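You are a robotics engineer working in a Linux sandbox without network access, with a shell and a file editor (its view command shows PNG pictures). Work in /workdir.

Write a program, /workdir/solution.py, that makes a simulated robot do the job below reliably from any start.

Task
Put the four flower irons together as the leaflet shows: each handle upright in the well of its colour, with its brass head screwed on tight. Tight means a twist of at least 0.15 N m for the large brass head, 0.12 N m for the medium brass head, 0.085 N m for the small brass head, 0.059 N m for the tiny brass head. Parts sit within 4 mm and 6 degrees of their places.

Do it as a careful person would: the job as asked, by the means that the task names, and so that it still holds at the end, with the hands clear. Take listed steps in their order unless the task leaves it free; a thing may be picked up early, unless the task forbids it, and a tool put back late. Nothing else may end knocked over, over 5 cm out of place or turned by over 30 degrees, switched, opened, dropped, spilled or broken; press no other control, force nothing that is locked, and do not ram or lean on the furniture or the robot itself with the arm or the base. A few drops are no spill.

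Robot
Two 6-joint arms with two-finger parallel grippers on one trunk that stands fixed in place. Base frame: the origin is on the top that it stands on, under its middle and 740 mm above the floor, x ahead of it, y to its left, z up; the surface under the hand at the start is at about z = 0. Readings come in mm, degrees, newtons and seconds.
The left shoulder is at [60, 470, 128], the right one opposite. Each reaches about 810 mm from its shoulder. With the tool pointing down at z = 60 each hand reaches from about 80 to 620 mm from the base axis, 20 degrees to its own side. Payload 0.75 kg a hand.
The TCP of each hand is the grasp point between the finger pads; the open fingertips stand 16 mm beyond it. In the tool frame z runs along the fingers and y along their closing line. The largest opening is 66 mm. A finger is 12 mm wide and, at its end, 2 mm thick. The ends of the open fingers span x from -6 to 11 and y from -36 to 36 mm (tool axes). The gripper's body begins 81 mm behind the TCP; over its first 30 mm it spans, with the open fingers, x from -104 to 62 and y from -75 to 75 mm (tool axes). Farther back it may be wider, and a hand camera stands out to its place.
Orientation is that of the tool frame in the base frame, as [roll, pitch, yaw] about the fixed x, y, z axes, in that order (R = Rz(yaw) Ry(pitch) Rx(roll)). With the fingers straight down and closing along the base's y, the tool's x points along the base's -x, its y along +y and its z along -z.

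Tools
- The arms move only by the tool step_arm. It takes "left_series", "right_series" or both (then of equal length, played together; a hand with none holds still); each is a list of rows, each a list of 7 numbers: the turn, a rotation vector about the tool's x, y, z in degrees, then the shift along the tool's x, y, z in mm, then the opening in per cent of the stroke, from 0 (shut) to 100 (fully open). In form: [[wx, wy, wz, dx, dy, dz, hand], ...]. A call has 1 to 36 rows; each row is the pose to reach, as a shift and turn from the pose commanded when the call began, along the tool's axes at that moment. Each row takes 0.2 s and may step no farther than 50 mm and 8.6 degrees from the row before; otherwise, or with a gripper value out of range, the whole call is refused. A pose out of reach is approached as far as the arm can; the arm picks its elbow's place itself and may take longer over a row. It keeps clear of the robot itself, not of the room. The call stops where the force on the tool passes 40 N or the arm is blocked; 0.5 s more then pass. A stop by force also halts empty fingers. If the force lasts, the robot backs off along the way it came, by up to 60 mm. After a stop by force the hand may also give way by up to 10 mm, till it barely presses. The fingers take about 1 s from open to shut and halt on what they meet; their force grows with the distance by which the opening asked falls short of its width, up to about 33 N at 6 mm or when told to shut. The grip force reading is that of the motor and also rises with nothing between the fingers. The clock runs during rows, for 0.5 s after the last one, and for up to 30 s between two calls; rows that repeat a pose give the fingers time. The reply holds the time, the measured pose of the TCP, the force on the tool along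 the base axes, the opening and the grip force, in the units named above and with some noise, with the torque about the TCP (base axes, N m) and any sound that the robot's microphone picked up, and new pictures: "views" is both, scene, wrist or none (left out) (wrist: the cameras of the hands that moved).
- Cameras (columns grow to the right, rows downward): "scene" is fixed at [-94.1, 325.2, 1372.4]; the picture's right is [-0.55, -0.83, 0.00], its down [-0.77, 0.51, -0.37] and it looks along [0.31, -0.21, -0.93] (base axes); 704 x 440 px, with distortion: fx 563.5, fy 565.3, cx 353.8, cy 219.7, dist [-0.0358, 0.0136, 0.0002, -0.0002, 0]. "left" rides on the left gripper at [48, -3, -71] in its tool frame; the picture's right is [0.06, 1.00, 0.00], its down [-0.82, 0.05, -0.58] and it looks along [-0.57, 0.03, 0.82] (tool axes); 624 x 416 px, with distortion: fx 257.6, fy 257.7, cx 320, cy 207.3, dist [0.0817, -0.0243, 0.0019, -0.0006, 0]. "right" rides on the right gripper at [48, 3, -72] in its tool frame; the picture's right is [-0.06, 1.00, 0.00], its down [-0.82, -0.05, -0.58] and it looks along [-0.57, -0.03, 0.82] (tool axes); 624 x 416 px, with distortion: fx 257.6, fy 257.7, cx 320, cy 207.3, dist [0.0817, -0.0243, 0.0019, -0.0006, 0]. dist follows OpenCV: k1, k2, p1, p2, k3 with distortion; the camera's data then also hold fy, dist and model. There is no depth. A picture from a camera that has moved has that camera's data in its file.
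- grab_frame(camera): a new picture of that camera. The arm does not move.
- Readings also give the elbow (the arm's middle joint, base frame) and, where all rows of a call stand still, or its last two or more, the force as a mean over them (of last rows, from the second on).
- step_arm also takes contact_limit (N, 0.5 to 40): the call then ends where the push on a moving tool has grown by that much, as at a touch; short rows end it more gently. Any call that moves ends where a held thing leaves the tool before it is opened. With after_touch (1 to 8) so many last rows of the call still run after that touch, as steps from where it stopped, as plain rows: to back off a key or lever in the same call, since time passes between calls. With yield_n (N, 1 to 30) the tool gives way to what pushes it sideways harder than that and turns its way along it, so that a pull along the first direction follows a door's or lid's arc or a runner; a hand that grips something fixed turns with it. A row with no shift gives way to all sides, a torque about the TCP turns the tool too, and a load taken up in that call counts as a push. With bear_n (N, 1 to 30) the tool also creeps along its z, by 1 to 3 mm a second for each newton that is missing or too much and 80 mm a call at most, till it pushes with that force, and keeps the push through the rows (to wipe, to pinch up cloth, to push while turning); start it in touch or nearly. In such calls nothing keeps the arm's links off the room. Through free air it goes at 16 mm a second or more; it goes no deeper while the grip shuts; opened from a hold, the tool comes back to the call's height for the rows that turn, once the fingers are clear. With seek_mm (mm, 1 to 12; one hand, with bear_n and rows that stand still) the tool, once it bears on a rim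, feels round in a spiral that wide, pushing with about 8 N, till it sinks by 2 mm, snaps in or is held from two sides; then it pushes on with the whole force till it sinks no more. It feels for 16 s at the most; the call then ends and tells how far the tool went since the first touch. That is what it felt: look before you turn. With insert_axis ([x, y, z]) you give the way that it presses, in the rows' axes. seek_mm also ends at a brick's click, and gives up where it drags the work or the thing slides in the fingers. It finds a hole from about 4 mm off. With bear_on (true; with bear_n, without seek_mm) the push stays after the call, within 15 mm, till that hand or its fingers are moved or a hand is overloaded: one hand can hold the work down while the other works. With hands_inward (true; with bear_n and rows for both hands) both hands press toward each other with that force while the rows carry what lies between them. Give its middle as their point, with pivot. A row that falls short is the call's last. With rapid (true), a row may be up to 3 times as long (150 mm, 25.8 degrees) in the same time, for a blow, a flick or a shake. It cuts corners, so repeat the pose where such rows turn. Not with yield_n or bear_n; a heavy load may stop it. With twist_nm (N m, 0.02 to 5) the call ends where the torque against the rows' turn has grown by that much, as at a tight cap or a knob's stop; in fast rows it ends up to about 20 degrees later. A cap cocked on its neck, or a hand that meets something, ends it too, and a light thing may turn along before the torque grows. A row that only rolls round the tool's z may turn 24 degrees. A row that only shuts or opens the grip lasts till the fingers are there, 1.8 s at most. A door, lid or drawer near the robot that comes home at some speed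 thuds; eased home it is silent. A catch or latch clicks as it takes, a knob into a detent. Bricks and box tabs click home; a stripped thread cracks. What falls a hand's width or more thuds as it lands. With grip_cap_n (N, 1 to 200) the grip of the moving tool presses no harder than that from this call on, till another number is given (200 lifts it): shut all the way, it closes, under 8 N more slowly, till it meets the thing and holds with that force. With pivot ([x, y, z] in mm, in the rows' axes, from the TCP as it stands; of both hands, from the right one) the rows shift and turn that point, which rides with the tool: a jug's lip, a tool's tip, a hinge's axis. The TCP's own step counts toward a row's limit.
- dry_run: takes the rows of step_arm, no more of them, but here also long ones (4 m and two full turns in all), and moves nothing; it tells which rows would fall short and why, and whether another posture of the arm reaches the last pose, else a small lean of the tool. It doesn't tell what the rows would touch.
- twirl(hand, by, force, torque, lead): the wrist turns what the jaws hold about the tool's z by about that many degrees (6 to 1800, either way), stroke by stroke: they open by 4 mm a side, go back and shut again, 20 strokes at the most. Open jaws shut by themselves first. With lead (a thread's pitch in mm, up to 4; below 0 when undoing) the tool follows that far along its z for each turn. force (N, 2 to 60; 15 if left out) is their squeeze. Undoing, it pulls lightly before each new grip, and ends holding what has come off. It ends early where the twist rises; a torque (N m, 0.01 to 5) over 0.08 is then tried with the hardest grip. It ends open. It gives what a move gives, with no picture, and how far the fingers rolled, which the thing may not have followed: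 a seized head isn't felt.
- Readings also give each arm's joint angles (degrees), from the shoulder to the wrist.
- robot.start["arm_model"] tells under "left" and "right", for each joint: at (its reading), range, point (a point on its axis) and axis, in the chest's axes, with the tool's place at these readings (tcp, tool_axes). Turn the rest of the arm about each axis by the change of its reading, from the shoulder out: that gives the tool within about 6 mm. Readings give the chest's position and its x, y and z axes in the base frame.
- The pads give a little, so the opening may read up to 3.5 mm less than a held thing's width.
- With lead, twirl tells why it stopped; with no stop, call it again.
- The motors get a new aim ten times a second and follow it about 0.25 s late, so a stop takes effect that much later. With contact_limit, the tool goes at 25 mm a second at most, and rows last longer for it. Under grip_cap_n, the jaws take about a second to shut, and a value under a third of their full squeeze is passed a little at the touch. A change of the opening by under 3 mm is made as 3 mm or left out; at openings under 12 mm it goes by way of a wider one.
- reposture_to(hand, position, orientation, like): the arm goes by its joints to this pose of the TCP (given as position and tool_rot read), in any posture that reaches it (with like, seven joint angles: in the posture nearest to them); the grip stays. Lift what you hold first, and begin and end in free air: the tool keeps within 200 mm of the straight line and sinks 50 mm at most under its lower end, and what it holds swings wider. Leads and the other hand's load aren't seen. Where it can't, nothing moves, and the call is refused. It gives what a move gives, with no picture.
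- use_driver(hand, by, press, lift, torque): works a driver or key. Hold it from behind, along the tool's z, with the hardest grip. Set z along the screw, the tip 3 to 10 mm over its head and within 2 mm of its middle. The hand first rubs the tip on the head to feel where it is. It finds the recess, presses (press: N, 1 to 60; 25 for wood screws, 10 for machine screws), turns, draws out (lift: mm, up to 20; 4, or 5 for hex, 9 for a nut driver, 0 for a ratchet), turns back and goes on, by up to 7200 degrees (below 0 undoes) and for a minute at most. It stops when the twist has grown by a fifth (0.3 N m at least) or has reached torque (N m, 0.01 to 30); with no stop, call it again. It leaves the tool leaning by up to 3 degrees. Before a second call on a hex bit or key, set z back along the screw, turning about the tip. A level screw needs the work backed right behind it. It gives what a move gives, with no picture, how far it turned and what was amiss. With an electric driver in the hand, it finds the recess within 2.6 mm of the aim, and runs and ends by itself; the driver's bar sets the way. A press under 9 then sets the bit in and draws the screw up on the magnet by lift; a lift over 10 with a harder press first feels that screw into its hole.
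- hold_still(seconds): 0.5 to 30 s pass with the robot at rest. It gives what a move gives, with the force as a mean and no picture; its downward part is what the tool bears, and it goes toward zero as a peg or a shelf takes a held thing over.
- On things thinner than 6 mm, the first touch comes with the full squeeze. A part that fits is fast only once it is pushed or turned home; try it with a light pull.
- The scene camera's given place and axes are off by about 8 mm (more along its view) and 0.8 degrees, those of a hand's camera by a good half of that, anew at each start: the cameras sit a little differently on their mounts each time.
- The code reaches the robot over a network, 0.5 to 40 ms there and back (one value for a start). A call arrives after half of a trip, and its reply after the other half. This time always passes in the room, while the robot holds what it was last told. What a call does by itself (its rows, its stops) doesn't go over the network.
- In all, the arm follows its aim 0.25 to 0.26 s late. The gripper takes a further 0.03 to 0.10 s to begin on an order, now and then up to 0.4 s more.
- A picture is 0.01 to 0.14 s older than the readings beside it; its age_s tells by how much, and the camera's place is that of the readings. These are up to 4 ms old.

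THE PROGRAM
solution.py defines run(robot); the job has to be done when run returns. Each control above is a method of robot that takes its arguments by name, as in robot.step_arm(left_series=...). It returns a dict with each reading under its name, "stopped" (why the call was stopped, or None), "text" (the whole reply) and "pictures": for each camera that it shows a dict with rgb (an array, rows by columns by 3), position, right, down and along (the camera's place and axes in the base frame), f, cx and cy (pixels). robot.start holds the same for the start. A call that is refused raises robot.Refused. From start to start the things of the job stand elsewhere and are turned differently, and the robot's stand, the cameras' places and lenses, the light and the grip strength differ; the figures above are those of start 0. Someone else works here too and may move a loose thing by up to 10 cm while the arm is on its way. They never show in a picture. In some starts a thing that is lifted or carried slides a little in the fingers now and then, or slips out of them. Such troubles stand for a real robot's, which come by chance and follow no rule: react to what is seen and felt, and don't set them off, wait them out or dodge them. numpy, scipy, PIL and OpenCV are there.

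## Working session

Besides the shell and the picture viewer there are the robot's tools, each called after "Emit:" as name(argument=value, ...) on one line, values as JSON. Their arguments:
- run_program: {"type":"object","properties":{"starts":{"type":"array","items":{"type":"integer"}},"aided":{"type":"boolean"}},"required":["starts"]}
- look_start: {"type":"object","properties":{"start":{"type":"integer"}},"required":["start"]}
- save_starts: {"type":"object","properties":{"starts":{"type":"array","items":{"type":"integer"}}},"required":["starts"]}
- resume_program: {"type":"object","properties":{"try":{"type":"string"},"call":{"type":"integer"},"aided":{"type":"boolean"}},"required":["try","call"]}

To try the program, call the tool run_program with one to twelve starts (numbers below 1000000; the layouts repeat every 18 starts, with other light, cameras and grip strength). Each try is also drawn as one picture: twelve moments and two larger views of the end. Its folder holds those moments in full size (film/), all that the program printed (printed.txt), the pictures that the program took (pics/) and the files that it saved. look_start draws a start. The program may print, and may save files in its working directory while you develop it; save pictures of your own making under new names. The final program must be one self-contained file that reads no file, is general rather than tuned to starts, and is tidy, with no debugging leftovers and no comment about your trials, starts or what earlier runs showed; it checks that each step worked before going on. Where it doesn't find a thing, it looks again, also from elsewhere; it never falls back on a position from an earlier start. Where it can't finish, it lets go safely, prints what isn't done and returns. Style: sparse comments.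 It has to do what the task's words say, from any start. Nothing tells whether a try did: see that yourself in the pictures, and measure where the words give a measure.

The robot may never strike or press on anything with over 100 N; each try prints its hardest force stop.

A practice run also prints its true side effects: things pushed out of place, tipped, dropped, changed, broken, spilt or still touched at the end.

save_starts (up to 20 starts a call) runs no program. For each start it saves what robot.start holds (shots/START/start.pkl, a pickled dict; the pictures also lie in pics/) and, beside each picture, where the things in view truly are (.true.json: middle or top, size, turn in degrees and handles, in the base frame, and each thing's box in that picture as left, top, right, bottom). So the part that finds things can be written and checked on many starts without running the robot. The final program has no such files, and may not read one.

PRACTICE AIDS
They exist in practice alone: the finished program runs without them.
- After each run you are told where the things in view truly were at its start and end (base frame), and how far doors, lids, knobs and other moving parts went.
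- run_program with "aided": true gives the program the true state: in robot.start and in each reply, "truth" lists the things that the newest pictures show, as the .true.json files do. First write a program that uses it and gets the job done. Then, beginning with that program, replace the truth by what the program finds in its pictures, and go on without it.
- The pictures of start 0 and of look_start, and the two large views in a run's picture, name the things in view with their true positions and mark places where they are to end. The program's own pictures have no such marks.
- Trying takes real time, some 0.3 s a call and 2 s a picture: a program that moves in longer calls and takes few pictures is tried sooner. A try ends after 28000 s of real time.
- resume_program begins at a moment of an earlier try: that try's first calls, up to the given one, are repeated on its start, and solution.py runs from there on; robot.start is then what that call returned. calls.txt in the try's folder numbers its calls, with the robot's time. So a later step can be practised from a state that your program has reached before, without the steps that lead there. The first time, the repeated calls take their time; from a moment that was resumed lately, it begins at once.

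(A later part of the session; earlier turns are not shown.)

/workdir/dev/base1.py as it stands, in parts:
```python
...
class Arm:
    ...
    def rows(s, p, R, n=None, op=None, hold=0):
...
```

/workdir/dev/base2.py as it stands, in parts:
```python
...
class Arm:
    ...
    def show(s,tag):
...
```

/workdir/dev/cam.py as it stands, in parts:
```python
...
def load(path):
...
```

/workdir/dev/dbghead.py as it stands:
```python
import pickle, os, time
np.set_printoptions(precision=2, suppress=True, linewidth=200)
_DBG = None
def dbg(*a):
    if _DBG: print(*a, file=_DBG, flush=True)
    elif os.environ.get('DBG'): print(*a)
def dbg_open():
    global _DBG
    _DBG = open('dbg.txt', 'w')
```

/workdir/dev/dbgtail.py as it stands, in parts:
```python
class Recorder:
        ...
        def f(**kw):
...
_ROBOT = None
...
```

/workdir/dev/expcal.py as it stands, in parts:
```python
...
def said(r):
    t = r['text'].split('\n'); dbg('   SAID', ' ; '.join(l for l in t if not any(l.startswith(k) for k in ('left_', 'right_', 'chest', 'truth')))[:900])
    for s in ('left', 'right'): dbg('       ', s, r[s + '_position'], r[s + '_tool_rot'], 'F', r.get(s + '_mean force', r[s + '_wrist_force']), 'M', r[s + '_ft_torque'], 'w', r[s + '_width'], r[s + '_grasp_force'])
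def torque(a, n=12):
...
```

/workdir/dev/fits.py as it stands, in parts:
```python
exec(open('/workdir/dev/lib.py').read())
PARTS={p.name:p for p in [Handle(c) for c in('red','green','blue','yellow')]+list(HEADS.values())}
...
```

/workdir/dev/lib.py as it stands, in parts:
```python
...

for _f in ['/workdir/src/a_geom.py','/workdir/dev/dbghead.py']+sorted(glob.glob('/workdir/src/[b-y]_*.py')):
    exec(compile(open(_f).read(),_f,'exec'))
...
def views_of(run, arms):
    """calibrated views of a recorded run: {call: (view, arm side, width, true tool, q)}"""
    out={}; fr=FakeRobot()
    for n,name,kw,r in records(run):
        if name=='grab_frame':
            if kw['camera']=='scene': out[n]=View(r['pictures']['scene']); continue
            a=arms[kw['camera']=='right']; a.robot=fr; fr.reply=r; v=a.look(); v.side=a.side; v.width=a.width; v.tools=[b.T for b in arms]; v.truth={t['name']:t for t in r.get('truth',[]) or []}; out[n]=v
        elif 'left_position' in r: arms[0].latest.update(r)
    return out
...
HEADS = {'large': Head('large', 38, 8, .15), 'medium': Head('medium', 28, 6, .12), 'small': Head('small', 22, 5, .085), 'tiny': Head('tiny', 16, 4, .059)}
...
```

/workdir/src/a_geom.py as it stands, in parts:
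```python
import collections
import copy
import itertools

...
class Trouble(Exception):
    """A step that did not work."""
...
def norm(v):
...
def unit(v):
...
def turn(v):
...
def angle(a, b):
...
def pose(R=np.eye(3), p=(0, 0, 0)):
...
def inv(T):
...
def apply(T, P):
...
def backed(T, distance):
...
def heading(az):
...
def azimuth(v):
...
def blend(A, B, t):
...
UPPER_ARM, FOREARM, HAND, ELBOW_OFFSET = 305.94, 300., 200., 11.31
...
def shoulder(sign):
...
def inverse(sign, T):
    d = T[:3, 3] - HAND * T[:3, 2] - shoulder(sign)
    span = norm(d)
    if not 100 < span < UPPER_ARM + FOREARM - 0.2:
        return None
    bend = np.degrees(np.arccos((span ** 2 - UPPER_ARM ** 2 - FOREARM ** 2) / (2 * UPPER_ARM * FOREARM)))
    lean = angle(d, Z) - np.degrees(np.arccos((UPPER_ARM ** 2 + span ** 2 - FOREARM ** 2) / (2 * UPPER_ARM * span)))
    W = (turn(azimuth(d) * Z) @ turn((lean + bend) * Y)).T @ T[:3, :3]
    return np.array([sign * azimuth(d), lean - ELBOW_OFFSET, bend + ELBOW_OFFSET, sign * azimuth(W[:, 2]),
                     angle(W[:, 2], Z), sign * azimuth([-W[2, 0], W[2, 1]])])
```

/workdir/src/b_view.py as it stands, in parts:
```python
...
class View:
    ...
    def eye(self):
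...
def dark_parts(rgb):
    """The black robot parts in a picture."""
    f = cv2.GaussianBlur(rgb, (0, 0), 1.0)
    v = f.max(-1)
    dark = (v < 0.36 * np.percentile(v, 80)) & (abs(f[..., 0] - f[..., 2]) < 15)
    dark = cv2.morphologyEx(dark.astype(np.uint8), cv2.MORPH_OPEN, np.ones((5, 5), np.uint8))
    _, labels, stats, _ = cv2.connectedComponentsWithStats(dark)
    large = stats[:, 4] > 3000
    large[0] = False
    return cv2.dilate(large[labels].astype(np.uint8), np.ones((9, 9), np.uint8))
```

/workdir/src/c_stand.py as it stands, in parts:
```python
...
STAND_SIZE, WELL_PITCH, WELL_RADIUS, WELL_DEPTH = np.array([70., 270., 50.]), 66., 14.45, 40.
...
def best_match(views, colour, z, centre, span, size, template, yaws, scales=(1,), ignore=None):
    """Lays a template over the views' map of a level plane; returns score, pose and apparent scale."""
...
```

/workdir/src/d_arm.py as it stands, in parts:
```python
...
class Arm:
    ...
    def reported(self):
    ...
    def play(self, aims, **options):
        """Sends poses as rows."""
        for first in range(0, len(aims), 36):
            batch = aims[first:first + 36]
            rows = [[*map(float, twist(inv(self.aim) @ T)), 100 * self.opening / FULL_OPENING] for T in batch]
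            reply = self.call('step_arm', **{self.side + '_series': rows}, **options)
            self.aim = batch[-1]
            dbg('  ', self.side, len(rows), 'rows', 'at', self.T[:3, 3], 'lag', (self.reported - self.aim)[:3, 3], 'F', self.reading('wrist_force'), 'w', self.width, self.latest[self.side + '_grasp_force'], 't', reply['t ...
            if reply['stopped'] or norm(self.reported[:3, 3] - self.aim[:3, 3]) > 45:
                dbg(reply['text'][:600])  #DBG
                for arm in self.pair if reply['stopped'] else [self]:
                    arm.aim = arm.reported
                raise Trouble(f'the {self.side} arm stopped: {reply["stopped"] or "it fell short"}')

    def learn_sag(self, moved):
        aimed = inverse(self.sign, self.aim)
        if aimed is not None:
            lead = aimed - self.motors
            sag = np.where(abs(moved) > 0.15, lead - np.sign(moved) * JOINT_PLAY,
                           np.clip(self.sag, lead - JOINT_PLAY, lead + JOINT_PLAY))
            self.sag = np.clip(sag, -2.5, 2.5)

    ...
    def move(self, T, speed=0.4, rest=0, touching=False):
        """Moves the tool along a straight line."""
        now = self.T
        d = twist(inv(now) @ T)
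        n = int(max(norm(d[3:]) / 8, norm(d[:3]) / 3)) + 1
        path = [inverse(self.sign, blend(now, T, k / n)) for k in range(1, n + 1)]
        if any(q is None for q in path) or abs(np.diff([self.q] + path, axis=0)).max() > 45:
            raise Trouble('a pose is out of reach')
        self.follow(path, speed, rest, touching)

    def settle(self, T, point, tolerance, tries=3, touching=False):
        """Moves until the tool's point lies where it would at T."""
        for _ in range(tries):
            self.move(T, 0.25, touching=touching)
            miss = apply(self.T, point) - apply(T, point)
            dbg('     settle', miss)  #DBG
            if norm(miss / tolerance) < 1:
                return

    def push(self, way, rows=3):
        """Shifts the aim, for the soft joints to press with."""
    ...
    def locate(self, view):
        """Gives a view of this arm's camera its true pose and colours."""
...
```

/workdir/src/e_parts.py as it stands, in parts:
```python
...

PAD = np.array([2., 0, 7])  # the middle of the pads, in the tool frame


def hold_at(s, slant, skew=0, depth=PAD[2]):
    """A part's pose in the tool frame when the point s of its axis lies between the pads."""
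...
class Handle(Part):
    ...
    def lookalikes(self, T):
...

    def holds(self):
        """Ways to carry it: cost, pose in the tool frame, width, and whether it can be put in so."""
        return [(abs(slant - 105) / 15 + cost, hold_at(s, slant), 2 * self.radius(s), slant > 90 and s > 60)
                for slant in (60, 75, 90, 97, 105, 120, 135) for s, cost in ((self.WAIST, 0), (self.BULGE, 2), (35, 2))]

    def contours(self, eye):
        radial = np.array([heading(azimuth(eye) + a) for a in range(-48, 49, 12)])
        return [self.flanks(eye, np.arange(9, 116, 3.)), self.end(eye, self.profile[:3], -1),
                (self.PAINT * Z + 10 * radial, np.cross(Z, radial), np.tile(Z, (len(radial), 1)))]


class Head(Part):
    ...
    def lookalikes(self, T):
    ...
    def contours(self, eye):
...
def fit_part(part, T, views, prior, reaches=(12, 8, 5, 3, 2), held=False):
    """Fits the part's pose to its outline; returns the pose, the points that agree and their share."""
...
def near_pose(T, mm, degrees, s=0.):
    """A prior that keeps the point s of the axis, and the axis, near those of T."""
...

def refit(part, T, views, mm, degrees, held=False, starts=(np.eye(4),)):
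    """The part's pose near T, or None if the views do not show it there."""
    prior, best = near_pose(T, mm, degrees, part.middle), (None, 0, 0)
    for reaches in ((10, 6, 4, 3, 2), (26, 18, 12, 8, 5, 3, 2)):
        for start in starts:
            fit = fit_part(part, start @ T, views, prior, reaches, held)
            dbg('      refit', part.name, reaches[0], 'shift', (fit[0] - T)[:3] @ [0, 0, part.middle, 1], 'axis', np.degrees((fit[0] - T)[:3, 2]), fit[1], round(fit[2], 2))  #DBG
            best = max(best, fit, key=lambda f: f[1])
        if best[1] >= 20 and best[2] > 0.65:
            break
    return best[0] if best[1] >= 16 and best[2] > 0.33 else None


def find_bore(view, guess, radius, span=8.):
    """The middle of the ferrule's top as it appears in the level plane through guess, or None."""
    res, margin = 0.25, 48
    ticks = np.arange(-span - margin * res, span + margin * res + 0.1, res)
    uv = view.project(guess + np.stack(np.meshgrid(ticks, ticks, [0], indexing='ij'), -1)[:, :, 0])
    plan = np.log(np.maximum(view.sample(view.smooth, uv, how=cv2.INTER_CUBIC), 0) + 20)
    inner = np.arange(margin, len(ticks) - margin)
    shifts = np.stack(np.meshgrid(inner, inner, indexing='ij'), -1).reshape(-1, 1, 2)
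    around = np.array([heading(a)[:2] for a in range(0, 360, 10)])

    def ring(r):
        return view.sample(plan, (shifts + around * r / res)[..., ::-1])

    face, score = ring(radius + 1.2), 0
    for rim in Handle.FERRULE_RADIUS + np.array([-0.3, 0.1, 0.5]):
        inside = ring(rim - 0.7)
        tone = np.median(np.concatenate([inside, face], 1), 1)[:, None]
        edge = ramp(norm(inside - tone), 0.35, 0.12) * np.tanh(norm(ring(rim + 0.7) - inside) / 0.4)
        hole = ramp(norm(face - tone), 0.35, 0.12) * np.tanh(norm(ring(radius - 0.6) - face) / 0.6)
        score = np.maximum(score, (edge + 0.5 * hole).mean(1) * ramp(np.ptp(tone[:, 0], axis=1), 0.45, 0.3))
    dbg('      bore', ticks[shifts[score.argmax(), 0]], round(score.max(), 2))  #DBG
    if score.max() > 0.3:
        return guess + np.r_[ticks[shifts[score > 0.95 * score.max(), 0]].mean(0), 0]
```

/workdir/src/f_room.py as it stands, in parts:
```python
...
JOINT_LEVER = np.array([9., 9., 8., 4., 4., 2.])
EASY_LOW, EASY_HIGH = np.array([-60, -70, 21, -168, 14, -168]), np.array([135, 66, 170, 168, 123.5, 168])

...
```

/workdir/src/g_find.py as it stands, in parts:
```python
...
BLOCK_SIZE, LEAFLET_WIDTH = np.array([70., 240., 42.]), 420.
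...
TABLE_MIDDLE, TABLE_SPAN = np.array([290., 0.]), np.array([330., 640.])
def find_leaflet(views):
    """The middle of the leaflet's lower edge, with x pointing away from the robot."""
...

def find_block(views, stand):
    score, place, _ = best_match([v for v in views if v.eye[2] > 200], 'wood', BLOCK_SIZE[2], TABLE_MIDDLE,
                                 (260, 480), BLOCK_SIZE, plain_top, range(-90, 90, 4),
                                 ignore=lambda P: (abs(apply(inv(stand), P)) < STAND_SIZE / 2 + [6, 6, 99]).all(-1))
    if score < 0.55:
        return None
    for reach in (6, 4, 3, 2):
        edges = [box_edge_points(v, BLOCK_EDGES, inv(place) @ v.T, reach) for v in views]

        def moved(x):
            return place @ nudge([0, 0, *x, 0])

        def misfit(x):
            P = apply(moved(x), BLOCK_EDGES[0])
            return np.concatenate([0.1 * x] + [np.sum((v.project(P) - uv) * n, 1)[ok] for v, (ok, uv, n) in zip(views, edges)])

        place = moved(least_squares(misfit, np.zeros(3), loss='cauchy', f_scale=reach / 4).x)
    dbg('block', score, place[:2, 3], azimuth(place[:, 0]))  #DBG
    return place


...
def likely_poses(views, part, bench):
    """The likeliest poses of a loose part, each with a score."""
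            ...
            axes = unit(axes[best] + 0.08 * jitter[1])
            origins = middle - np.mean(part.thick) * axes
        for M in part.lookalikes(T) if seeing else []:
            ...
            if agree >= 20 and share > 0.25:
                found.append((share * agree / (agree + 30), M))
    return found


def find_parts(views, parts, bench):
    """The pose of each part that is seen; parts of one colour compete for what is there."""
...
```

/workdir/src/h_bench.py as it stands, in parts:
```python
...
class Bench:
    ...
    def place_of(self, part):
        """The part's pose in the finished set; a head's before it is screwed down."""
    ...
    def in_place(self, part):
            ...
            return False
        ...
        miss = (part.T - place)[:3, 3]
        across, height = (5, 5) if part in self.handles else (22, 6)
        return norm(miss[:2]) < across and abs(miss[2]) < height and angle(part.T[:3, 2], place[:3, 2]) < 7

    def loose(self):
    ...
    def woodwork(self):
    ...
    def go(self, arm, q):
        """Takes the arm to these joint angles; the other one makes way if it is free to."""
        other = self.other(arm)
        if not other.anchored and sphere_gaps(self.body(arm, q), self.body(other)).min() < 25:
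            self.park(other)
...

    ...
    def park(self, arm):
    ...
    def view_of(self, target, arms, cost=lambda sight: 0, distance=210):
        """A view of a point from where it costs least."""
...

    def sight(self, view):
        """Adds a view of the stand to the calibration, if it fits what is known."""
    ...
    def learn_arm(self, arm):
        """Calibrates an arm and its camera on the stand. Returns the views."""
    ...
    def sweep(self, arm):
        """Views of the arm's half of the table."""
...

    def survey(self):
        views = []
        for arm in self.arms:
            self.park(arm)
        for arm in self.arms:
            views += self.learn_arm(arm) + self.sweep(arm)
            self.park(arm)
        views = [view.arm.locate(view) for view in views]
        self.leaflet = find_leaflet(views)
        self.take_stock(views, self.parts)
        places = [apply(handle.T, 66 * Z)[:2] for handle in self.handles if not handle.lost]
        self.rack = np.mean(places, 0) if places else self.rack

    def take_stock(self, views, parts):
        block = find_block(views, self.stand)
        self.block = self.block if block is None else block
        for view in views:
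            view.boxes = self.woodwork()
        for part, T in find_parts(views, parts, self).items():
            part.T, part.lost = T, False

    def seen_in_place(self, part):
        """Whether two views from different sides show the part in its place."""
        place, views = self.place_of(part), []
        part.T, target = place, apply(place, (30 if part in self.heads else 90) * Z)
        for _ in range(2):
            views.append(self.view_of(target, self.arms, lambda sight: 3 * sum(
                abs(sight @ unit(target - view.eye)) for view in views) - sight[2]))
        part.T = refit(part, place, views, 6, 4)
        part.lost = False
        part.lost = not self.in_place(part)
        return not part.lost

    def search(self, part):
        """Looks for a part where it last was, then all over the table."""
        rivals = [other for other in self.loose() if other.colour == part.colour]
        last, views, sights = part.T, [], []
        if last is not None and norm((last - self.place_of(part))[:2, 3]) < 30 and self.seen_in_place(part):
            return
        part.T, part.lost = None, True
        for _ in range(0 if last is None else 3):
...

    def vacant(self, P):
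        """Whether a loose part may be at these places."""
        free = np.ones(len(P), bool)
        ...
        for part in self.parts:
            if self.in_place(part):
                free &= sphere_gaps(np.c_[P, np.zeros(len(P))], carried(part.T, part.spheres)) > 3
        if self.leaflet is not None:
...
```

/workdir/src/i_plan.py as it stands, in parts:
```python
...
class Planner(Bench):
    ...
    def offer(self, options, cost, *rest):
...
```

```bash
cd /workdir; export OMP_NUM_THREADS=1; cat > /tmp/t7.py <<'E'
exec(open('/workdir/dev/lib.py').read())
for run in ['028_start22','028_start23','028_start21','028_start20']:
    prev=None; flag=0
    with open('runs/%s/rec.pkl'%run,'rb') as f:
        while True:
            try: n,name,kw,r=pickle.load(f)
            except EOFError: break
            if name!='step_arm': continue
            side=[k for k in kw if 'series' in k][0][:-7]; rows=np.array(kw[side+'_series']); o='left' if side=='right' else 'right'
            if flag:
                d=np.subtract(r[side+'_position'],prev[side+'_position']); e=np.subtract(r[o+'_position'],prev[o+'_position'])
                print(run,n,side,'aim %.0f'%norm(rows[-1,3:6]),'arm',d,'holder',e,'F',prev[side+'_wrist_force'][2],r[side+'_wrist_force'][2],'w',r[side+'_width'])
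            flag=len(rows)==4 and abs(norm(rows[-1,:3])-12)<.01
            prev=r
E
python3 /tmp/t7.py
```

```text
028_start22 116 right aim 19 arm [ 0.8 -1.1  0.8] holder [ 0.2 -0.3  0.7] F -1.0 -9.2 w 36.5
028_start22 276 right aim 50 arm [-0.1 -1.2  8.5] holder [ 0.  -0.4  1.2] F 11.2 -5.0 w 25.9
028_start22 289 right aim 29 arm [1.9 0.9 3.7] holder [1.1 0.3 3.1] F 1.7 -8.4 w 25.2
028_start22 432 right aim 33 arm [-0.5 -1.3  3.2] holder [ 0.5 -0.6  2.8] F 5.5 -7.5 w 20.4
028_start22 588 right aim 37 arm [-2.1 -1.4 15.2] holder [0.  0.  0.1] F 7.1 -3.3 w 14.2
028_start22 600 right aim 40 arm [-0.7 -0.8 14.2] holder [0.  0.  0.1] F 8.9 -3.5 w 14.2
028_start22 613 right aim 29 arm [-0.7 -0.2  2. ] holder [-0.1 -0.3  1.3] F 3.5 -10.7 w 14.2
028_start23 129 right aim 29 arm [ 0.5 -0.5  1.5] holder [-0.2 -0.2  1. ] F 1.7 -11.4 w 35.6
028_start23 276 right aim 32 arm [2.8 0.9 3.5] holder [1.1 0.2 3.5] F 4.4 -8.2 w 26.8
028_start23 432 right aim 36 arm [ 1.7 -0.6  1.3] holder [ 0.2 -0.4  1.2] F 5.5 -12.8 w 20.5
028_start23 599 right aim 20 arm [-1.   0.2 15.1] holder [0.1 0.  0. ] F 0.1 -3.5 w 14.3
028_start23 608 right aim 22 arm [-1.1  0.6 15.1] holder [0.1 0.  0. ] F 1.6 -3.1 w 14.3
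028_start23 616 right aim 18 arm [-0.5 -0.2 17. ] holder [0. 0. 0.] F -3.4 -3.8 w 14.3
028_start23 637 right aim 22 arm [-1.  -1.3 16.3] holder [0. 0. 0.] F -2.4 -3.4 w 14.3
028_start23 659 right aim 38 arm [-15.    2.4  25.5] holder [-0.3 -0.2  0. ] F 6.8 -4.6 w 14.3
028_start23 677 right aim 51 arm [-7.3 -8.6 46.2] holder [-0.3 -0.5  0. ] F -2.4 -2.0 w 14.3
028_start23 734 right aim 29 arm [-2.2 -1.7 11.4] holder [-1.9 -1.2  4.6] F 4.6 -4.8 w 14.3
028_start23 749 right aim 33 arm [-0.9 -1.4  6.6] holder [-0.4 -1.1  6.8] F 7.0 -9.2 w 14.3
028_start21 139 right aim 47 arm [-0.9 -1.9  3. ] holder [-0.4 -1.1  2.5] F 7.0 -11.5 w 35.5
028_start21 290 right aim 39 arm [2.1 1.4 4.5] holder [1.6 0.3 4. ] F 6.9 -8.8 w 26.6
028_start20 137 right aim 27 arm [0.7 0.4 1.5] holder [0.3 0.2 1.2] F 2.4 -9.9 w 36.3
028_start20 292 right aim 31 arm [1.2 0.3 2.2] holder [0.5 0.2 2. ] F 5.3 -8.4 w 26.6
```

```bash
cd /workdir; export OMP_NUM_THREADS=1; cat > /tmp/t8.py <<'E'
exec(open('/workdir/dev/lib.py').read())
E=np.array([48,0,-71.5])
for n,h in HEADS.items():
    out=[]
    for sl in (-35,-25,-15,-8,0,8,50,57,65,72,80):
        H=hold_at(0,sl,0,max(7,18.5-h.ball)); b,s,t,bo=apply(H,np.array([0,h.length-10,h.length,h.length+12])[:,None]*Z)-E
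        out.append('%d: %.0f/%.0f'%(sl,angle(b,s)-np.degrees(np.arcsin(h.ball/norm(b))),np.degrees(np.arctan2(bo[0],bo[2]))))
    print(n,'  '.join(out))
E
python3 /tmp/t8.py; cat dev/tplan.py; python3 dev/pics.py 3 0.66 028_start22:110,112,270,272,582,584; grep -n 'picture' runs/028_start22/dbg.txt | sed -n '42,52p'
```

```text
large -35: 15/2  -25: 11/-3  -15: 7/-8  -8: 4/-11  0: 1/-15  8: -3/-19  50: -4/-40  57: -1/-44  65: 3/-48  72: 6/-51  80: 9/-55
medium -35: 17/1  -25: 13/-4  -15: 9/-8  -8: 7/-12  0: 4/-16  8: 0/-20  50: -1/-40  57: 2/-43  65: 5/-47  72: 8/-50  80: 11/-54
small -35: 18/0  -25: 15/-4  -15: 11/-9  -8: 8/-12  0: 5/-16  8: 2/-20  50: 1/-40  57: 4/-43  65: 7/-47  72: 9/-50  80: 12/-54
tiny -35: 19/-0  -25: 15/-5  -15: 12/-9  -8: 9/-12  0: 6/-16  8: 3/-20  50: 3/-39  57: 6/-42  65: 8/-46  72: 11/-49  80: 14/-52
exec(open('/workdir/dev/lib.py').read())
import sys
def bench_of(r):
    arms,V,D=dataset(SURVEYS[r]); J=Job.__new__(Job); J.arms=arms; J.stand=D['stand']; J.block=None
    J.handles=[Handle(c) for c in('red','green','blue','yellow')]; J.heads=[Head('large', 38, 8, .15),Head('medium', 28, 6, .12),Head('small', 22, 5, .085),Head('tiny', 16, 4, .059)]
    J.parts=J.handles+J.heads; J.rng=np.random.default_rng(0); J.leaflet=find_leaflet(V); J.take_stock(V,J.parts)
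    J.rack=np.mean([apply(h.T,66*Z)[:2] for h in J.handles],0)
    for p in J.heads:
        if p.T is None: print('not found',p.name); p.T=D['parts'][p.name.split()[0]+'0']; p.lost=False
    for a in arms: a.robot=None
    return J
def cached(r):
    f='/tmp/bench_%d.pkl'%r
    if not os.path.exists(f):
        J=bench_of(r); pickle.dump((J.arms,J.stand,J.block,J.leaflet,J.rack,[p.T for p in J.parts]),open(f,'wb'))
    J=Job.__new__(Job); J.handles=[Handle(c) for c in('red','green','blue','yellow')]; J.heads=[Head('large', 38, 8, .15),Head('medium', 28, 6, .12),Head('small', 22, 5, .085),Head('tiny', 16, 4, .059)]
    J.parts=J.handles+J.heads; J.rng=np.random.default_rng(0)
    J.arms,J.stand,J.block,J.leaflet,J.rack,Ts=pickle.load(open(f,'rb'))
    for p,T in zip(J.parts,Ts): p.T=T; p.lost=False
    return J
def slant(hold): return np.degrees(np.arctan2(-hold[0,2],hold[2,2]))
def plan(J,r):
    for p in J.heads:
        if J.boxed_in(p):
            g=J.any_grasp(p); g.arm.part,g.arm.hold,p.T=p,inv(g.pose)@p.T,None; p.T=J.free_spot(g.arm)@g.arm.hold; g.arm.part=None
            print(r,'ASIDE',p.name,g.arm.side,'%.1f'%g.cost,g.arm.hold[:3,2],g.opening,'t%.0f'%np.degrees(np.arcsin(g.pose[2,1])),'to',p.T[:2,3].round())
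    for H,h in zip(J.handles,J.heads):
        line='%2d %s'%(r,H.name[0]); t0=time.time()
        for p in (H,h):
            g=J.direct_grasp(p)
            if g is None:
                g=J.any_grasp(p); line+=' | RELOC '+('NONE' if g is None else '%s %.1f'%(g.arm.side[0],g.cost))
                if g is None: p.T=J.place_of(p); continue
                g.arm.part,g.arm.hold,p.T=p,inv(g.pose)@p.T,None; line+=' ax %s'%g.arm.hold[:3,2]
                try: p.T=J.free_spot(g.arm)@g.arm.hold
                except Trouble: line+=' NOSPOT'; p.T=J.place_of(p); g.arm.part=None; continue
                g.arm.part=None; line+=' to %s'%p.T[:2,3].round(); g=J.direct_grasp(p)
                if g is None: line+=' STILL NONE'; p.T=J.place_of(p); continue
            hold=inv(g.pose)@p.T; line+=' | %s %.1f a%.0f o%.0f t%.0f'%(g.arm.side[0],g.cost,slant(hold),g.opening,np.degrees(np.arcsin(g.pose[2,1])))
            P=J.placings(g.arm,p,hold,2*p.radius(p.middle))
            if p is H: b=cheapest(P); line+=' az%.0f c%.1f'%(azimuth(b.pose[:,2]),b.cost)
            else:
                c,a,b=J.team(P,J.steadyings(J.other(g.arm),H),3)
                line+=' NOTEAM' if a is None else ' az%.0f/%.0f p%.0f c%.1f'%(azimuth(a.pose[:,2]),azimuth(b.pose[:,2]),angle(b.pose[:3,2],-Z),c)
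            p.T=J.place_of(p)
        c,a,b=min((J.team(J.twirlings(arm,h),J.steadyings(J.other(arm),H)) for arm in J.arms),key=lambda t:t[0])
        line+=' | NOTWIRL' if a is None else ' | %s tilt%.0f az%.0f p%.0f c%.1f'%(a.arm.side[0],angle(a.pose[:3,2],-Z),azimuth(b.pose[:,2]),angle(b.pose[:3,2],-Z),c)
        print(line,'| %.0fs'%(time.time()-t0),flush=True)
if __name__=='__main__':
    for r in map(int,sys.argv[1:]): plan(cached(r),r)
274:   [call 122 picture {'camera': 'right'}]
283:   [call 126 picture {'camera': 'right'}]
290:   [call 131 picture {'camera': 'left'}]
388:   [call 195 picture {'camera': 'left'}]
396:   [call 201 picture {'camera': 'left'}]
405:   [call 205 picture {'camera': 'left'}]
409:   [call 207 picture {'camera': 'left'}]
415:   [call 211 picture {'camera': 'left'}]
422:   [call 213 picture {'camera': 'left'}]
432:   [call 216 picture {'camera': 'right'}]
442:   [call 221 picture {'camera': 'left'}]Traceback (most recent call last):
  File "/workdir/dev/pics.py", line 14, in <module>
    sheet(ims,int(sys.argv[1]),float(sys.argv[2]),labels=lab)
    ~~~~~^^^^^^^^^^^^^^^^^^^^^^^^^^^^^^^^^^^^^^^^^^^^^^^^^^^^
  File "<string>", line 33, in sheet
ValueError: max() iterable argument is empty
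```

```bash
cd /workdir; for s in 19 20 21 22 23 24; do echo -n "$s: "; grep '^block' runs/028_start$s/dbg.txt | awk '{printf "%.2f %s%s%s%s| ", $2,$3,$4,$5,$6}' | cut -c1-600; echo; done; grep -h 'found\|candidate' runs/028_start22/dbg.txt | head -34 | cut -c1-120
```

```text
19: 1.00 [356.52-293.12]0.3531998527967342| 0.63 [357.38-326.75]-0.29219612975990833| 0.79 [353.62-226.53]-0.4435021379795454| 0.79 [353.62-226.53]-0.4435021379795454| 0.97 [354.82-255.2]| 1.00 [356.85-294.65]0.15141089407087818| 0.86 [242.330.18]-10.615729154563594| 0.79 [238.1332.98]-9.834714538917066| 0.85 [254.3330.4]1.3515608242878996| 0.88 [254.89330.47]1.1803579018182335| 0.88 [255.14330.48]1.2463773750066747| 0.87 [254.95337.64]1.5089849261125317| 0.87 [254.43330.62]1.2879448678354783| 

20: 1.06 [198.94-304.51]13.501889307466968| 

21: 0.90 [326.86-347.24]4.206712228663293| 

22: 1.03 [279.28-225.14]17.57232632714436| 

23: 1.02 [175.82-277.23]35.39805696101047| 

24: 1.04 [210.5-245.58]10.591176087268323| 0.67 [559.2-305.25]33.53889807892718| 0.63 [559.2-305.25]33.53889807892718| 1.08 [209.86-245.59]10.617651692116436| 0.93 [210.42-245.44]10.493772051784843| 0.76 [209.42-246.01]10.589099006508937| 0.59 [191.72-145.64]7.189507210195938| 0.59 [191.72-145.64]7.189507210195938| 0.88 [209.53-245.91]10.488386488219149| 0.81 [285.72393.45]-14.24021437433143| 0.79 [287.43399.88]-14.208361501294934| 0.89 [243.97355.06]-12.732085208986092| 0.86 [269.68385.4]-24.0042668529995| 0.70 [303.62-409.36]-6.516752637237775| 

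   candidate red handle [294.2  296.23  22.16] [-0.88 -0.48  0.01] 385 0.54 10
   candidate red handle [191.35 240.11  23.13] [ 0.88  0.48 -0.01] 654 0.9 10
   candidate red handle [191.6  240.48  22.45] [0.88 0.48 0.  ] 679 0.95 10
   candidate red handle [294.8  296.37  22.49] [-0.88 -0.48  0.  ] 392 0.54 10
   candidate red handle [312.39 158.51  28.37] [-0.54 -0.79  0.29] 33 0.04 10
   candidate red handle [258.91  58.88  69.7 ] [ 0.4   0.81 -0.42] 50 0.05 10
   candidate red handle [ 60.2    8.75 171.8 ] [-0.61  0.55 -0.57] 2 0.02 2
   candidate red handle [-11.23  76.67 108.66] [ 0.59 -0.58  0.56] 8 0.08 2
   candidate green handle [133.91 346.27  22.35] [0.88 0.47 0.  ] 402 0.8 8
   candidate green handle [237.65 402.13  21.89] [-0.88 -0.48  0.01] 263 0.52 8
   candidate green handle [134.03 345.6   24.62] [ 0.88  0.48 -0.02] 380 0.84 6
   candidate green handle [237.92 402.36  22.58] [-0.88 -0.47 -0.01] 251 0.56 6
   candidate green handle [140.06 349.46  17.22] [0.59 0.25 0.77] 65 0.19 4
   candidate green handle [208.27 374.66 123.19] [-0.48 -0.15 -0.86] 43 0.13 4
   candidate blue handle [220.02 187.01  23.55] [ 0.87  0.49 -0.02] 661 0.92 10
   candidate blue handle [322.64 244.21  21.28] [-0.87 -0.49  0.02] 360 0.48 10
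   candidate blue handle [219.47 187.41  22.97] [ 0.88  0.48 -0.01] 782 0.94 10
   candidate blue handle [322.46 243.47  22.31] [-0.88 -0.48 -0.  ] 451 0.54 10
   candidate blue handle [ 275.18 -578.13  161.41] [-0.07 -0.84 -0.54] 22 0.53 1
   candidate blue handle [ 266.59 -677.18   97.94] [0.06 0.86 0.51] 2 0.19 1
   candidate yellow handle [265.71 349.15  21.68] [-0.88 -0.48  0.02] 349 0.53 10
   candidate yellow handle [162.89 292.85  23.65] [ 0.88  0.48 -0.01] 531 0.79 10
   candidate yellow handle [162.99 292.95  23.64] [ 0.88  0.48 -0.  ] 571 0.75 10
   candidate yellow handle [266.62 349.11  22.49] [-0.88 -0.47 -0.01] 383 0.5 10
   candidate yellow handle [ 331.62 -118.99    4.92] [-0.64  0.6   0.49] 38 0.06 10
   candidate yellow handle [252.04 -41.62  63.54] [ 0.61 -0.64 -0.47] 29 0.04 10
   candidate large head [ 275.62 -422.07   19.55] [-0.89 -0.4  -0.22] 348 0.88 7
   candidate large head [ 405.86 -253.28   16.68] [ 0.5  -0.83 -0.24] 148 0.31 10
   candidate large head [178.5  301.28  19.18] [ 0.78  0.54 -0.32] 204 0.28 10
   candidate large head [251.02 343.46  17.03] [-0.87 -0.4  -0.29] 198 0.32 10
   candidate medium head [ 402.14 -248.52   13.7 ] [ 0.52 -0.84 -0.17] 445 0.81 10
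   candidate medium head [174.01 298.63  23.51] [ 0.88  0.48 -0.05] 310 0.36 10
   candidate medium head [ 279.22 -421.92   15.27] [-0.92 -0.37 -0.09] 230 0.56 7
   candidate medium head [ 382.68 -453.67   12.5 ] [ 0.32  0.92 -0.2 ] 140 0.45 5
```

```bash
cd /workdir; cp -r src /tmp/src_028; cat > /tmp/p1.py <<'E'
import re
def sub(path, old, new, count=1):
    s=open(path).read()
    assert s.count(old)>=1, (path, old[:60])
    assert count!=1 or s.count(old)==1, ('many', path, old[:60])
    open(path,'w').write(s.replace(old,new))
def between(path, start, end, new):
    s=open(path).read(); i=s.index(start); j=s.index(end,i+1) if end else len(s)
    open(path,'w').write(s[:i]+new+s[j:])
E
cp /tmp/p1.py dev/ed.py; cat > /tmp/p2.py <<'E'
exec(open('/workdir/dev/ed.py').read())
sub('src/a_geom.py','''                     angle(W[:, 2], Z), sign * azimuth([-W[2, 0], W[2, 1]])])
''','''                     angle(W[:, 2], Z), sign * azimuth([-W[2, 0], W[2, 1]])])


def attainable(sign, T):
    """T, tilted about the tool's point if the arm would have to stretch out for it."""
    tilt = turn(0.5 * unit(np.cross(T[:3, 2], T[:3, 3] - shoulder(sign))))
    for _ in range(40):
        if norm(backed(T, HAND)[:3, 3] - shoulder(sign)) > UPPER_ARM + FOREARM - 4:
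            T = pose(tilt @ T[:3, :3], T[:3, 3])
    return T
''')
sub('src/b_view.py',"(abs(f[..., 0] - f[..., 2]) < 15)","(np.ptp(f, axis=-1) < 15)")
A='src/d_arm.py'
sub(A,'''            if reply['stopped'] or norm(self.reported[:3, 3] - self.aim[:3, 3]) > 45:
                dbg(reply['text'][:600])  #DBG
                for arm in self.pair if reply['stopped'] else [self]:
                    arm.aim = arm.reported
                raise Trouble(f'the {self.side} arm stopped: {reply["stopped"] or "it fell short"}')
''','''            if 'out of reach' in reply['text']: dbg('#     ', [l for l in reply['text'].split('\\n') if 'out of reach' in l][0][55:170])  #DBG
            if reply['stopped']:
                for arm in self.pair:
                    arm.aim = arm.reported
            for arm in self.pair:
                if arm.part is not None and arm.width < 3:
                    raise Trouble(f'the {arm.part.name} has slipped out of the fingers')
            if reply['stopped']:
                raise Trouble(f'the {self.side} arm {reply["stopped"].split(";")[0]}')
            if norm((self.reported - self.aim)[:3, 3]) > 80:
                self.aim = self.reported
                raise Trouble(f'the {self.side} arm fell short')
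''')
sub(A,"np.clip(sag, -2.5, 2.5)","np.clip(sag, -5, 5)")
sub(A,"path = [inverse(self.sign, blend(now, T, k / n)) for k in range(1, n + 1)]","path = [inverse(self.sign, attainable(self.sign, blend(now, T, k / n))) for k in range(1, n + 1)]")
sub(A,'''        """Moves until the tool's point lies where it would at T."""''','''        """Moves until the tool's point lies where it would at T. Returns by how far it misses that."""''')
sub(A,'''            if norm(miss / tolerance) < 1:
                return
''','''            if norm(miss / tolerance) < 1:
                break
        return norm(miss)
''')
P='src/e_parts.py'
sub(P,'''PAD = np.array([2., 0, 7])  # the middle of the pads, in the tool frame
''','''PAD, EYE = np.array([2., 0, 7]), np.array([48., 0, -72])  # the middle of the pads and the camera, in the tool frame
''')
between(P,'''    def holds(self):
        """Ways to carry it: cost, pose in the tool frame, width, and whether it can be put in so."""
        depth = max''','''    def contours(self, eye):
        sight''','''    def stud_shows(self, hold, margin):
        """Whether the hand's camera sees the stud, by so many degrees, beside the ball."""
        ball, stud = apply(hold, [0 * Z, (self.length - 10) * Z]) - EYE
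        return angle(ball, stud) > np.degrees(np.arcsin(self.ball / norm(ball))) + margin

    def holds(self):
        """Ways to carry it: cost, pose in the tool frame, width, and whether it can be put in so."""
        ways, depth = [], max(7, 18.5 - self.ball)
        for slant, skew in itertools.product((80, 95, 72, 65, 110, 50, 30, 8, -12, -25), (0, -18, 18, -35, 35)):
            hold = hold_at(0, slant, skew, depth)
            if skew == 0 or slant > 60 and self.ball * heading(skew)[0] - self.stem > 11 * abs(heading(skew)[1]):
                ways.append((min(abs(slant - 80) / 40, 1.5) + abs(skew) / 20, hold, 2 * self.ball,
                             skew == 0 and self.stud_shows(hold, 5)))
        depth = max(7, 17.5 - self.ball + (self.ball + 16) * (self.ball - self.stud) / self.length)
        return ways + [(2 + (self.ball / 15) ** 3 + abs(abs(slant) - 80) / 40, hold_at(self.ball + 16, slant, 0, depth),
                        2 * self.stem, False) for slant in (-110, -95, -80, -65, 65, 80, 95, 110)]

''')
between(P,'def refit(','def find_bore','''def best_fit(part, T, views, mm, degrees, held=False, starts=(np.eye(4),)):
    """The pose near T that fits the views best, and the share of its outline that they show."""
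    prior, best = near_pose(T, mm, degrees, part.middle), (T, 0, 0)
    for reaches in ((10, 6, 4, 3, 2), (26, 18, 12, 8, 5, 3, 2)):
        for start in starts:
            fit = fit_part(part, start @ T, views, prior, reaches, held)
            dbg('      refit', part.name, reaches[0], 'shift', (fit[0] - T)[:3] @ [0, 0, part.middle, 1], 'axis', np.degrees((fit[0] - T)[:3, 2]), fit[1], round(fit[2], 2))  #DBG
            best = max(best, fit, key=lambda f: (f[1] >= 14) * f[2] * f[1] ** 0.7)
        if best[1] >= 20 and best[2] > 0.65:
            break
    return best[0], best[2]


def refit(*arguments, **options):
    """The part's pose near where it is expected, or None if the views do not show it there."""
    T, share = best_fit(*arguments, **options)
    return T if share > 0.38 else None


''')
sub('src/f_room.py',"np.array([-60, -70, 21, -168, 14, -168])","np.array([-60, -70, 29, -166, 14, -168])")
G='src/g_find.py'
sub(G,'''def find_block(views, stand):
    score, place, _ = best_match([v for v in views if v.eye[2] > 200], 'wood', BLOCK_SIZE[2], TABLE_MIDDLE,
                                 (260, 480), BLOCK_SIZE, plain_top, range(-90, 90, 4),
                                 ignore=lambda P: (abs(apply(inv(stand), P)) < STAND_SIZE / 2 + [6, 6, 99]).all(-1))
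    if score < 0.55:
''','''def find_block(views, stand, rack):
    def other_wood(P):
        return (abs(apply(inv(stand), P)) < STAND_SIZE / 2 + [6, 6, 99]).all(-1) | (norm(P[..., :2] - rack) < 140)

    score, place, _ = best_match([v for v in views if v.eye[2] > 200], 'wood', BLOCK_SIZE[2], TABLE_MIDDLE,
                                 (260, 480), BLOCK_SIZE, plain_top, range(-90, 90, 4), ignore=other_wood)
    if score < 0.65:
''')
sub(G,'''                found.append((share * agree / (agree + 30), M))
    return found
''','''                found.append((share * agree / (agree + 30), M))
    return sorted(found, key=lambda offer: -offer[0])
''')
B='src/h_bench.py'
sub(B,'''        across, height = (5, 5) if part in self.handles else (22, 6)
        return norm(miss[:2]) < across and abs(miss[2]) < height and angle(part.T[:3, 2], place[:3, 2]) < 7
''','''        across, height = (9, 6) if part in self.handles else (26, 10)
        return norm(miss[:2]) < across and abs(miss[2]) < height and angle(part.T[:3, 2], place[:3, 2]) < 11
''')
sub(B,'''        other = self.other(arm)
        if not other.anchored and sphere_gaps''','''        if q is None:
            raise Trouble('a pose is out of reach')
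        other = self.other(arm)
        if not other.anchored and sphere_gaps''')
sub(B,'''    def sight(self, view):''','''    def views_round(self, target, count, distance, cost=lambda sight: 0):
        """Views of a point from different sides, as far as there are any."""
        views = []

        def sameness(sight):
            return cost(sight) + sum(3 * max(sight @ unit(target - view.eye), 0) ** 8 for view in views)

        with contextlib.suppress(Trouble):
            while len(views) < count:
                views.append(self.view_of(target, self.arms, sameness, distance))
        return views

    def sight(self, view):''')
sub('src/a_geom.py','import copy\n','import contextlib\nimport copy\n')
between(B,'''        self.take_stock(views, self.parts)
        places''','''    def vacant(self''','''        for part, T in find_parts(views, self.parts, self, ).items():
            part.T, part.lost = T, False
''')
between(B,'    def survey(self):','    def vacant(self','''    def survey(self):
        views = []
        for arm in self.arms:
            self.park(arm)
        for arm in self.arms:
            views += self.learn_arm(arm) + self.sweep(arm)
            self.park(arm)
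        views = [view.arm.locate(view) for view in views]
        self.leaflet = find_leaflet(views)
        self.note_block(views)
        for part, T in find_parts(views, self.parts, self).items():
            part.T, part.lost = T, False
        places = [apply(handle.T, 66 * Z)[:2] for handle in self.handles if not handle.lost]
        self.rack = np.mean(places, 0) if places else self.rack

    def note_block(self, views):
        block = find_block(views, self.stand, self.rack)
        self.block = self.block if block is None else block
        for view in views:
            view.boxes = self.woodwork()

    def verify(self, part, T):
        """Whether close views from two sides agree that the part is at about T. If so, it is noted there."""
        part.T = T
        views = self.views_round(apply(T, part.length * (0.3 if part in self.heads else 0.6) * Z), 2, 170,
                                 lambda sight: 2 * (sight @ T[:3, 2]) ** 2)
        part.T = None
        if len(views) == 2:
            fits = max(([best_fit(part, M, [view], 15, 12) for view in views] for M in part.lookalikes(T)),
                       key=lambda fits: fits[0][1] + fits[1][1])
            (A, first), (B, second) = fits
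            dbg('#   verify', part.name, A[:3, 3], A[:3, 2], 'shares %.2f %.2f' % (first, second), 'apart', (A - B)[:3] @ [0, 0, part.middle, 1], true_place(part, A))  #DBG
            if min(first, second) > 0.42 and first + second > 1.15 and norm((A - B)[:3] @ [0, 0, part.middle, 1]) < 14:
                part.T, part.lost = best_fit(part, A, views, 6, 6)[0], False
        return not part.lost

    def wider_views(self, last):
        """An ever longer list of views: round the last known place, of the table, round the woodwork."""
        views = []
        if last is not None:
            views += self.views_round(last[:3, 3] * [1, 1, 0] + 30 * Z, 3, 270)
            yield views
        for arm in sorted(self.arms, key=lambda arm: 0 if last is None else arm.sign * last[1, 3]):
            self.park(self.other(arm))
            views += self.sweep(arm)
            yield views
        self.note_block(views)
        for (T, size), end in itertools.product(self.woodwork(), (-1, 1)):
            views += self.views_round(apply(T, [0, end * size[1] / 3, size[2] / 2]), 3, 270)
            yield views

    def search(self, part):
        """Finds a part that is not where it was thought to be."""
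        last, place, refuted = part.T, self.place_of(part), []
        dbg('# search', part.name, None if last is None else last[:3, 3])  #DBG
        if last is not None and norm((last - place)[:3, 3]) < 30 and self.verify(part, place):
            return
        part.T = None
        for views in self.wider_views(last):
            for score, T in likely_poses(views, part, self)[:3]:
                if all(norm((T - M)[:3] @ [0, 0, part.length / 2, 1]) > 12 for M in refuted):
                    dbg('#   candidate %.2f' % score, len(views))  #DBG
                    if self.verify(part, T):
                        return
                    refuted.append(T)
        raise Trouble(f'the {part.name} was not found')

''')
sub(B,'''            if self.in_place(part):
                free &=''','''            if not part.lost and part.T is not None:
                free &=''')
sub(B,'''        """Whether a loose part may be at these places."""''','''        """Whether a lost part may be at these places."""''')
E
python3 /tmp/p2.py && cat >> dev/dbgtail.py <<'E'
def true_place(part, T):
    t = (_ROBOT.truth if _ROBOT else {}).get(part.name.replace(' head', ' brass head').replace(' handle', ' iron handle'))
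    if not t: return ''
    return 'TRUE off %s at %s tilt %s' % ((apply(T, (29.3 if 'head' in part.name else 66) * Z) - t['centre']).round(), t['centre'], t['tilt'])
E
```

```text
(no output)
```

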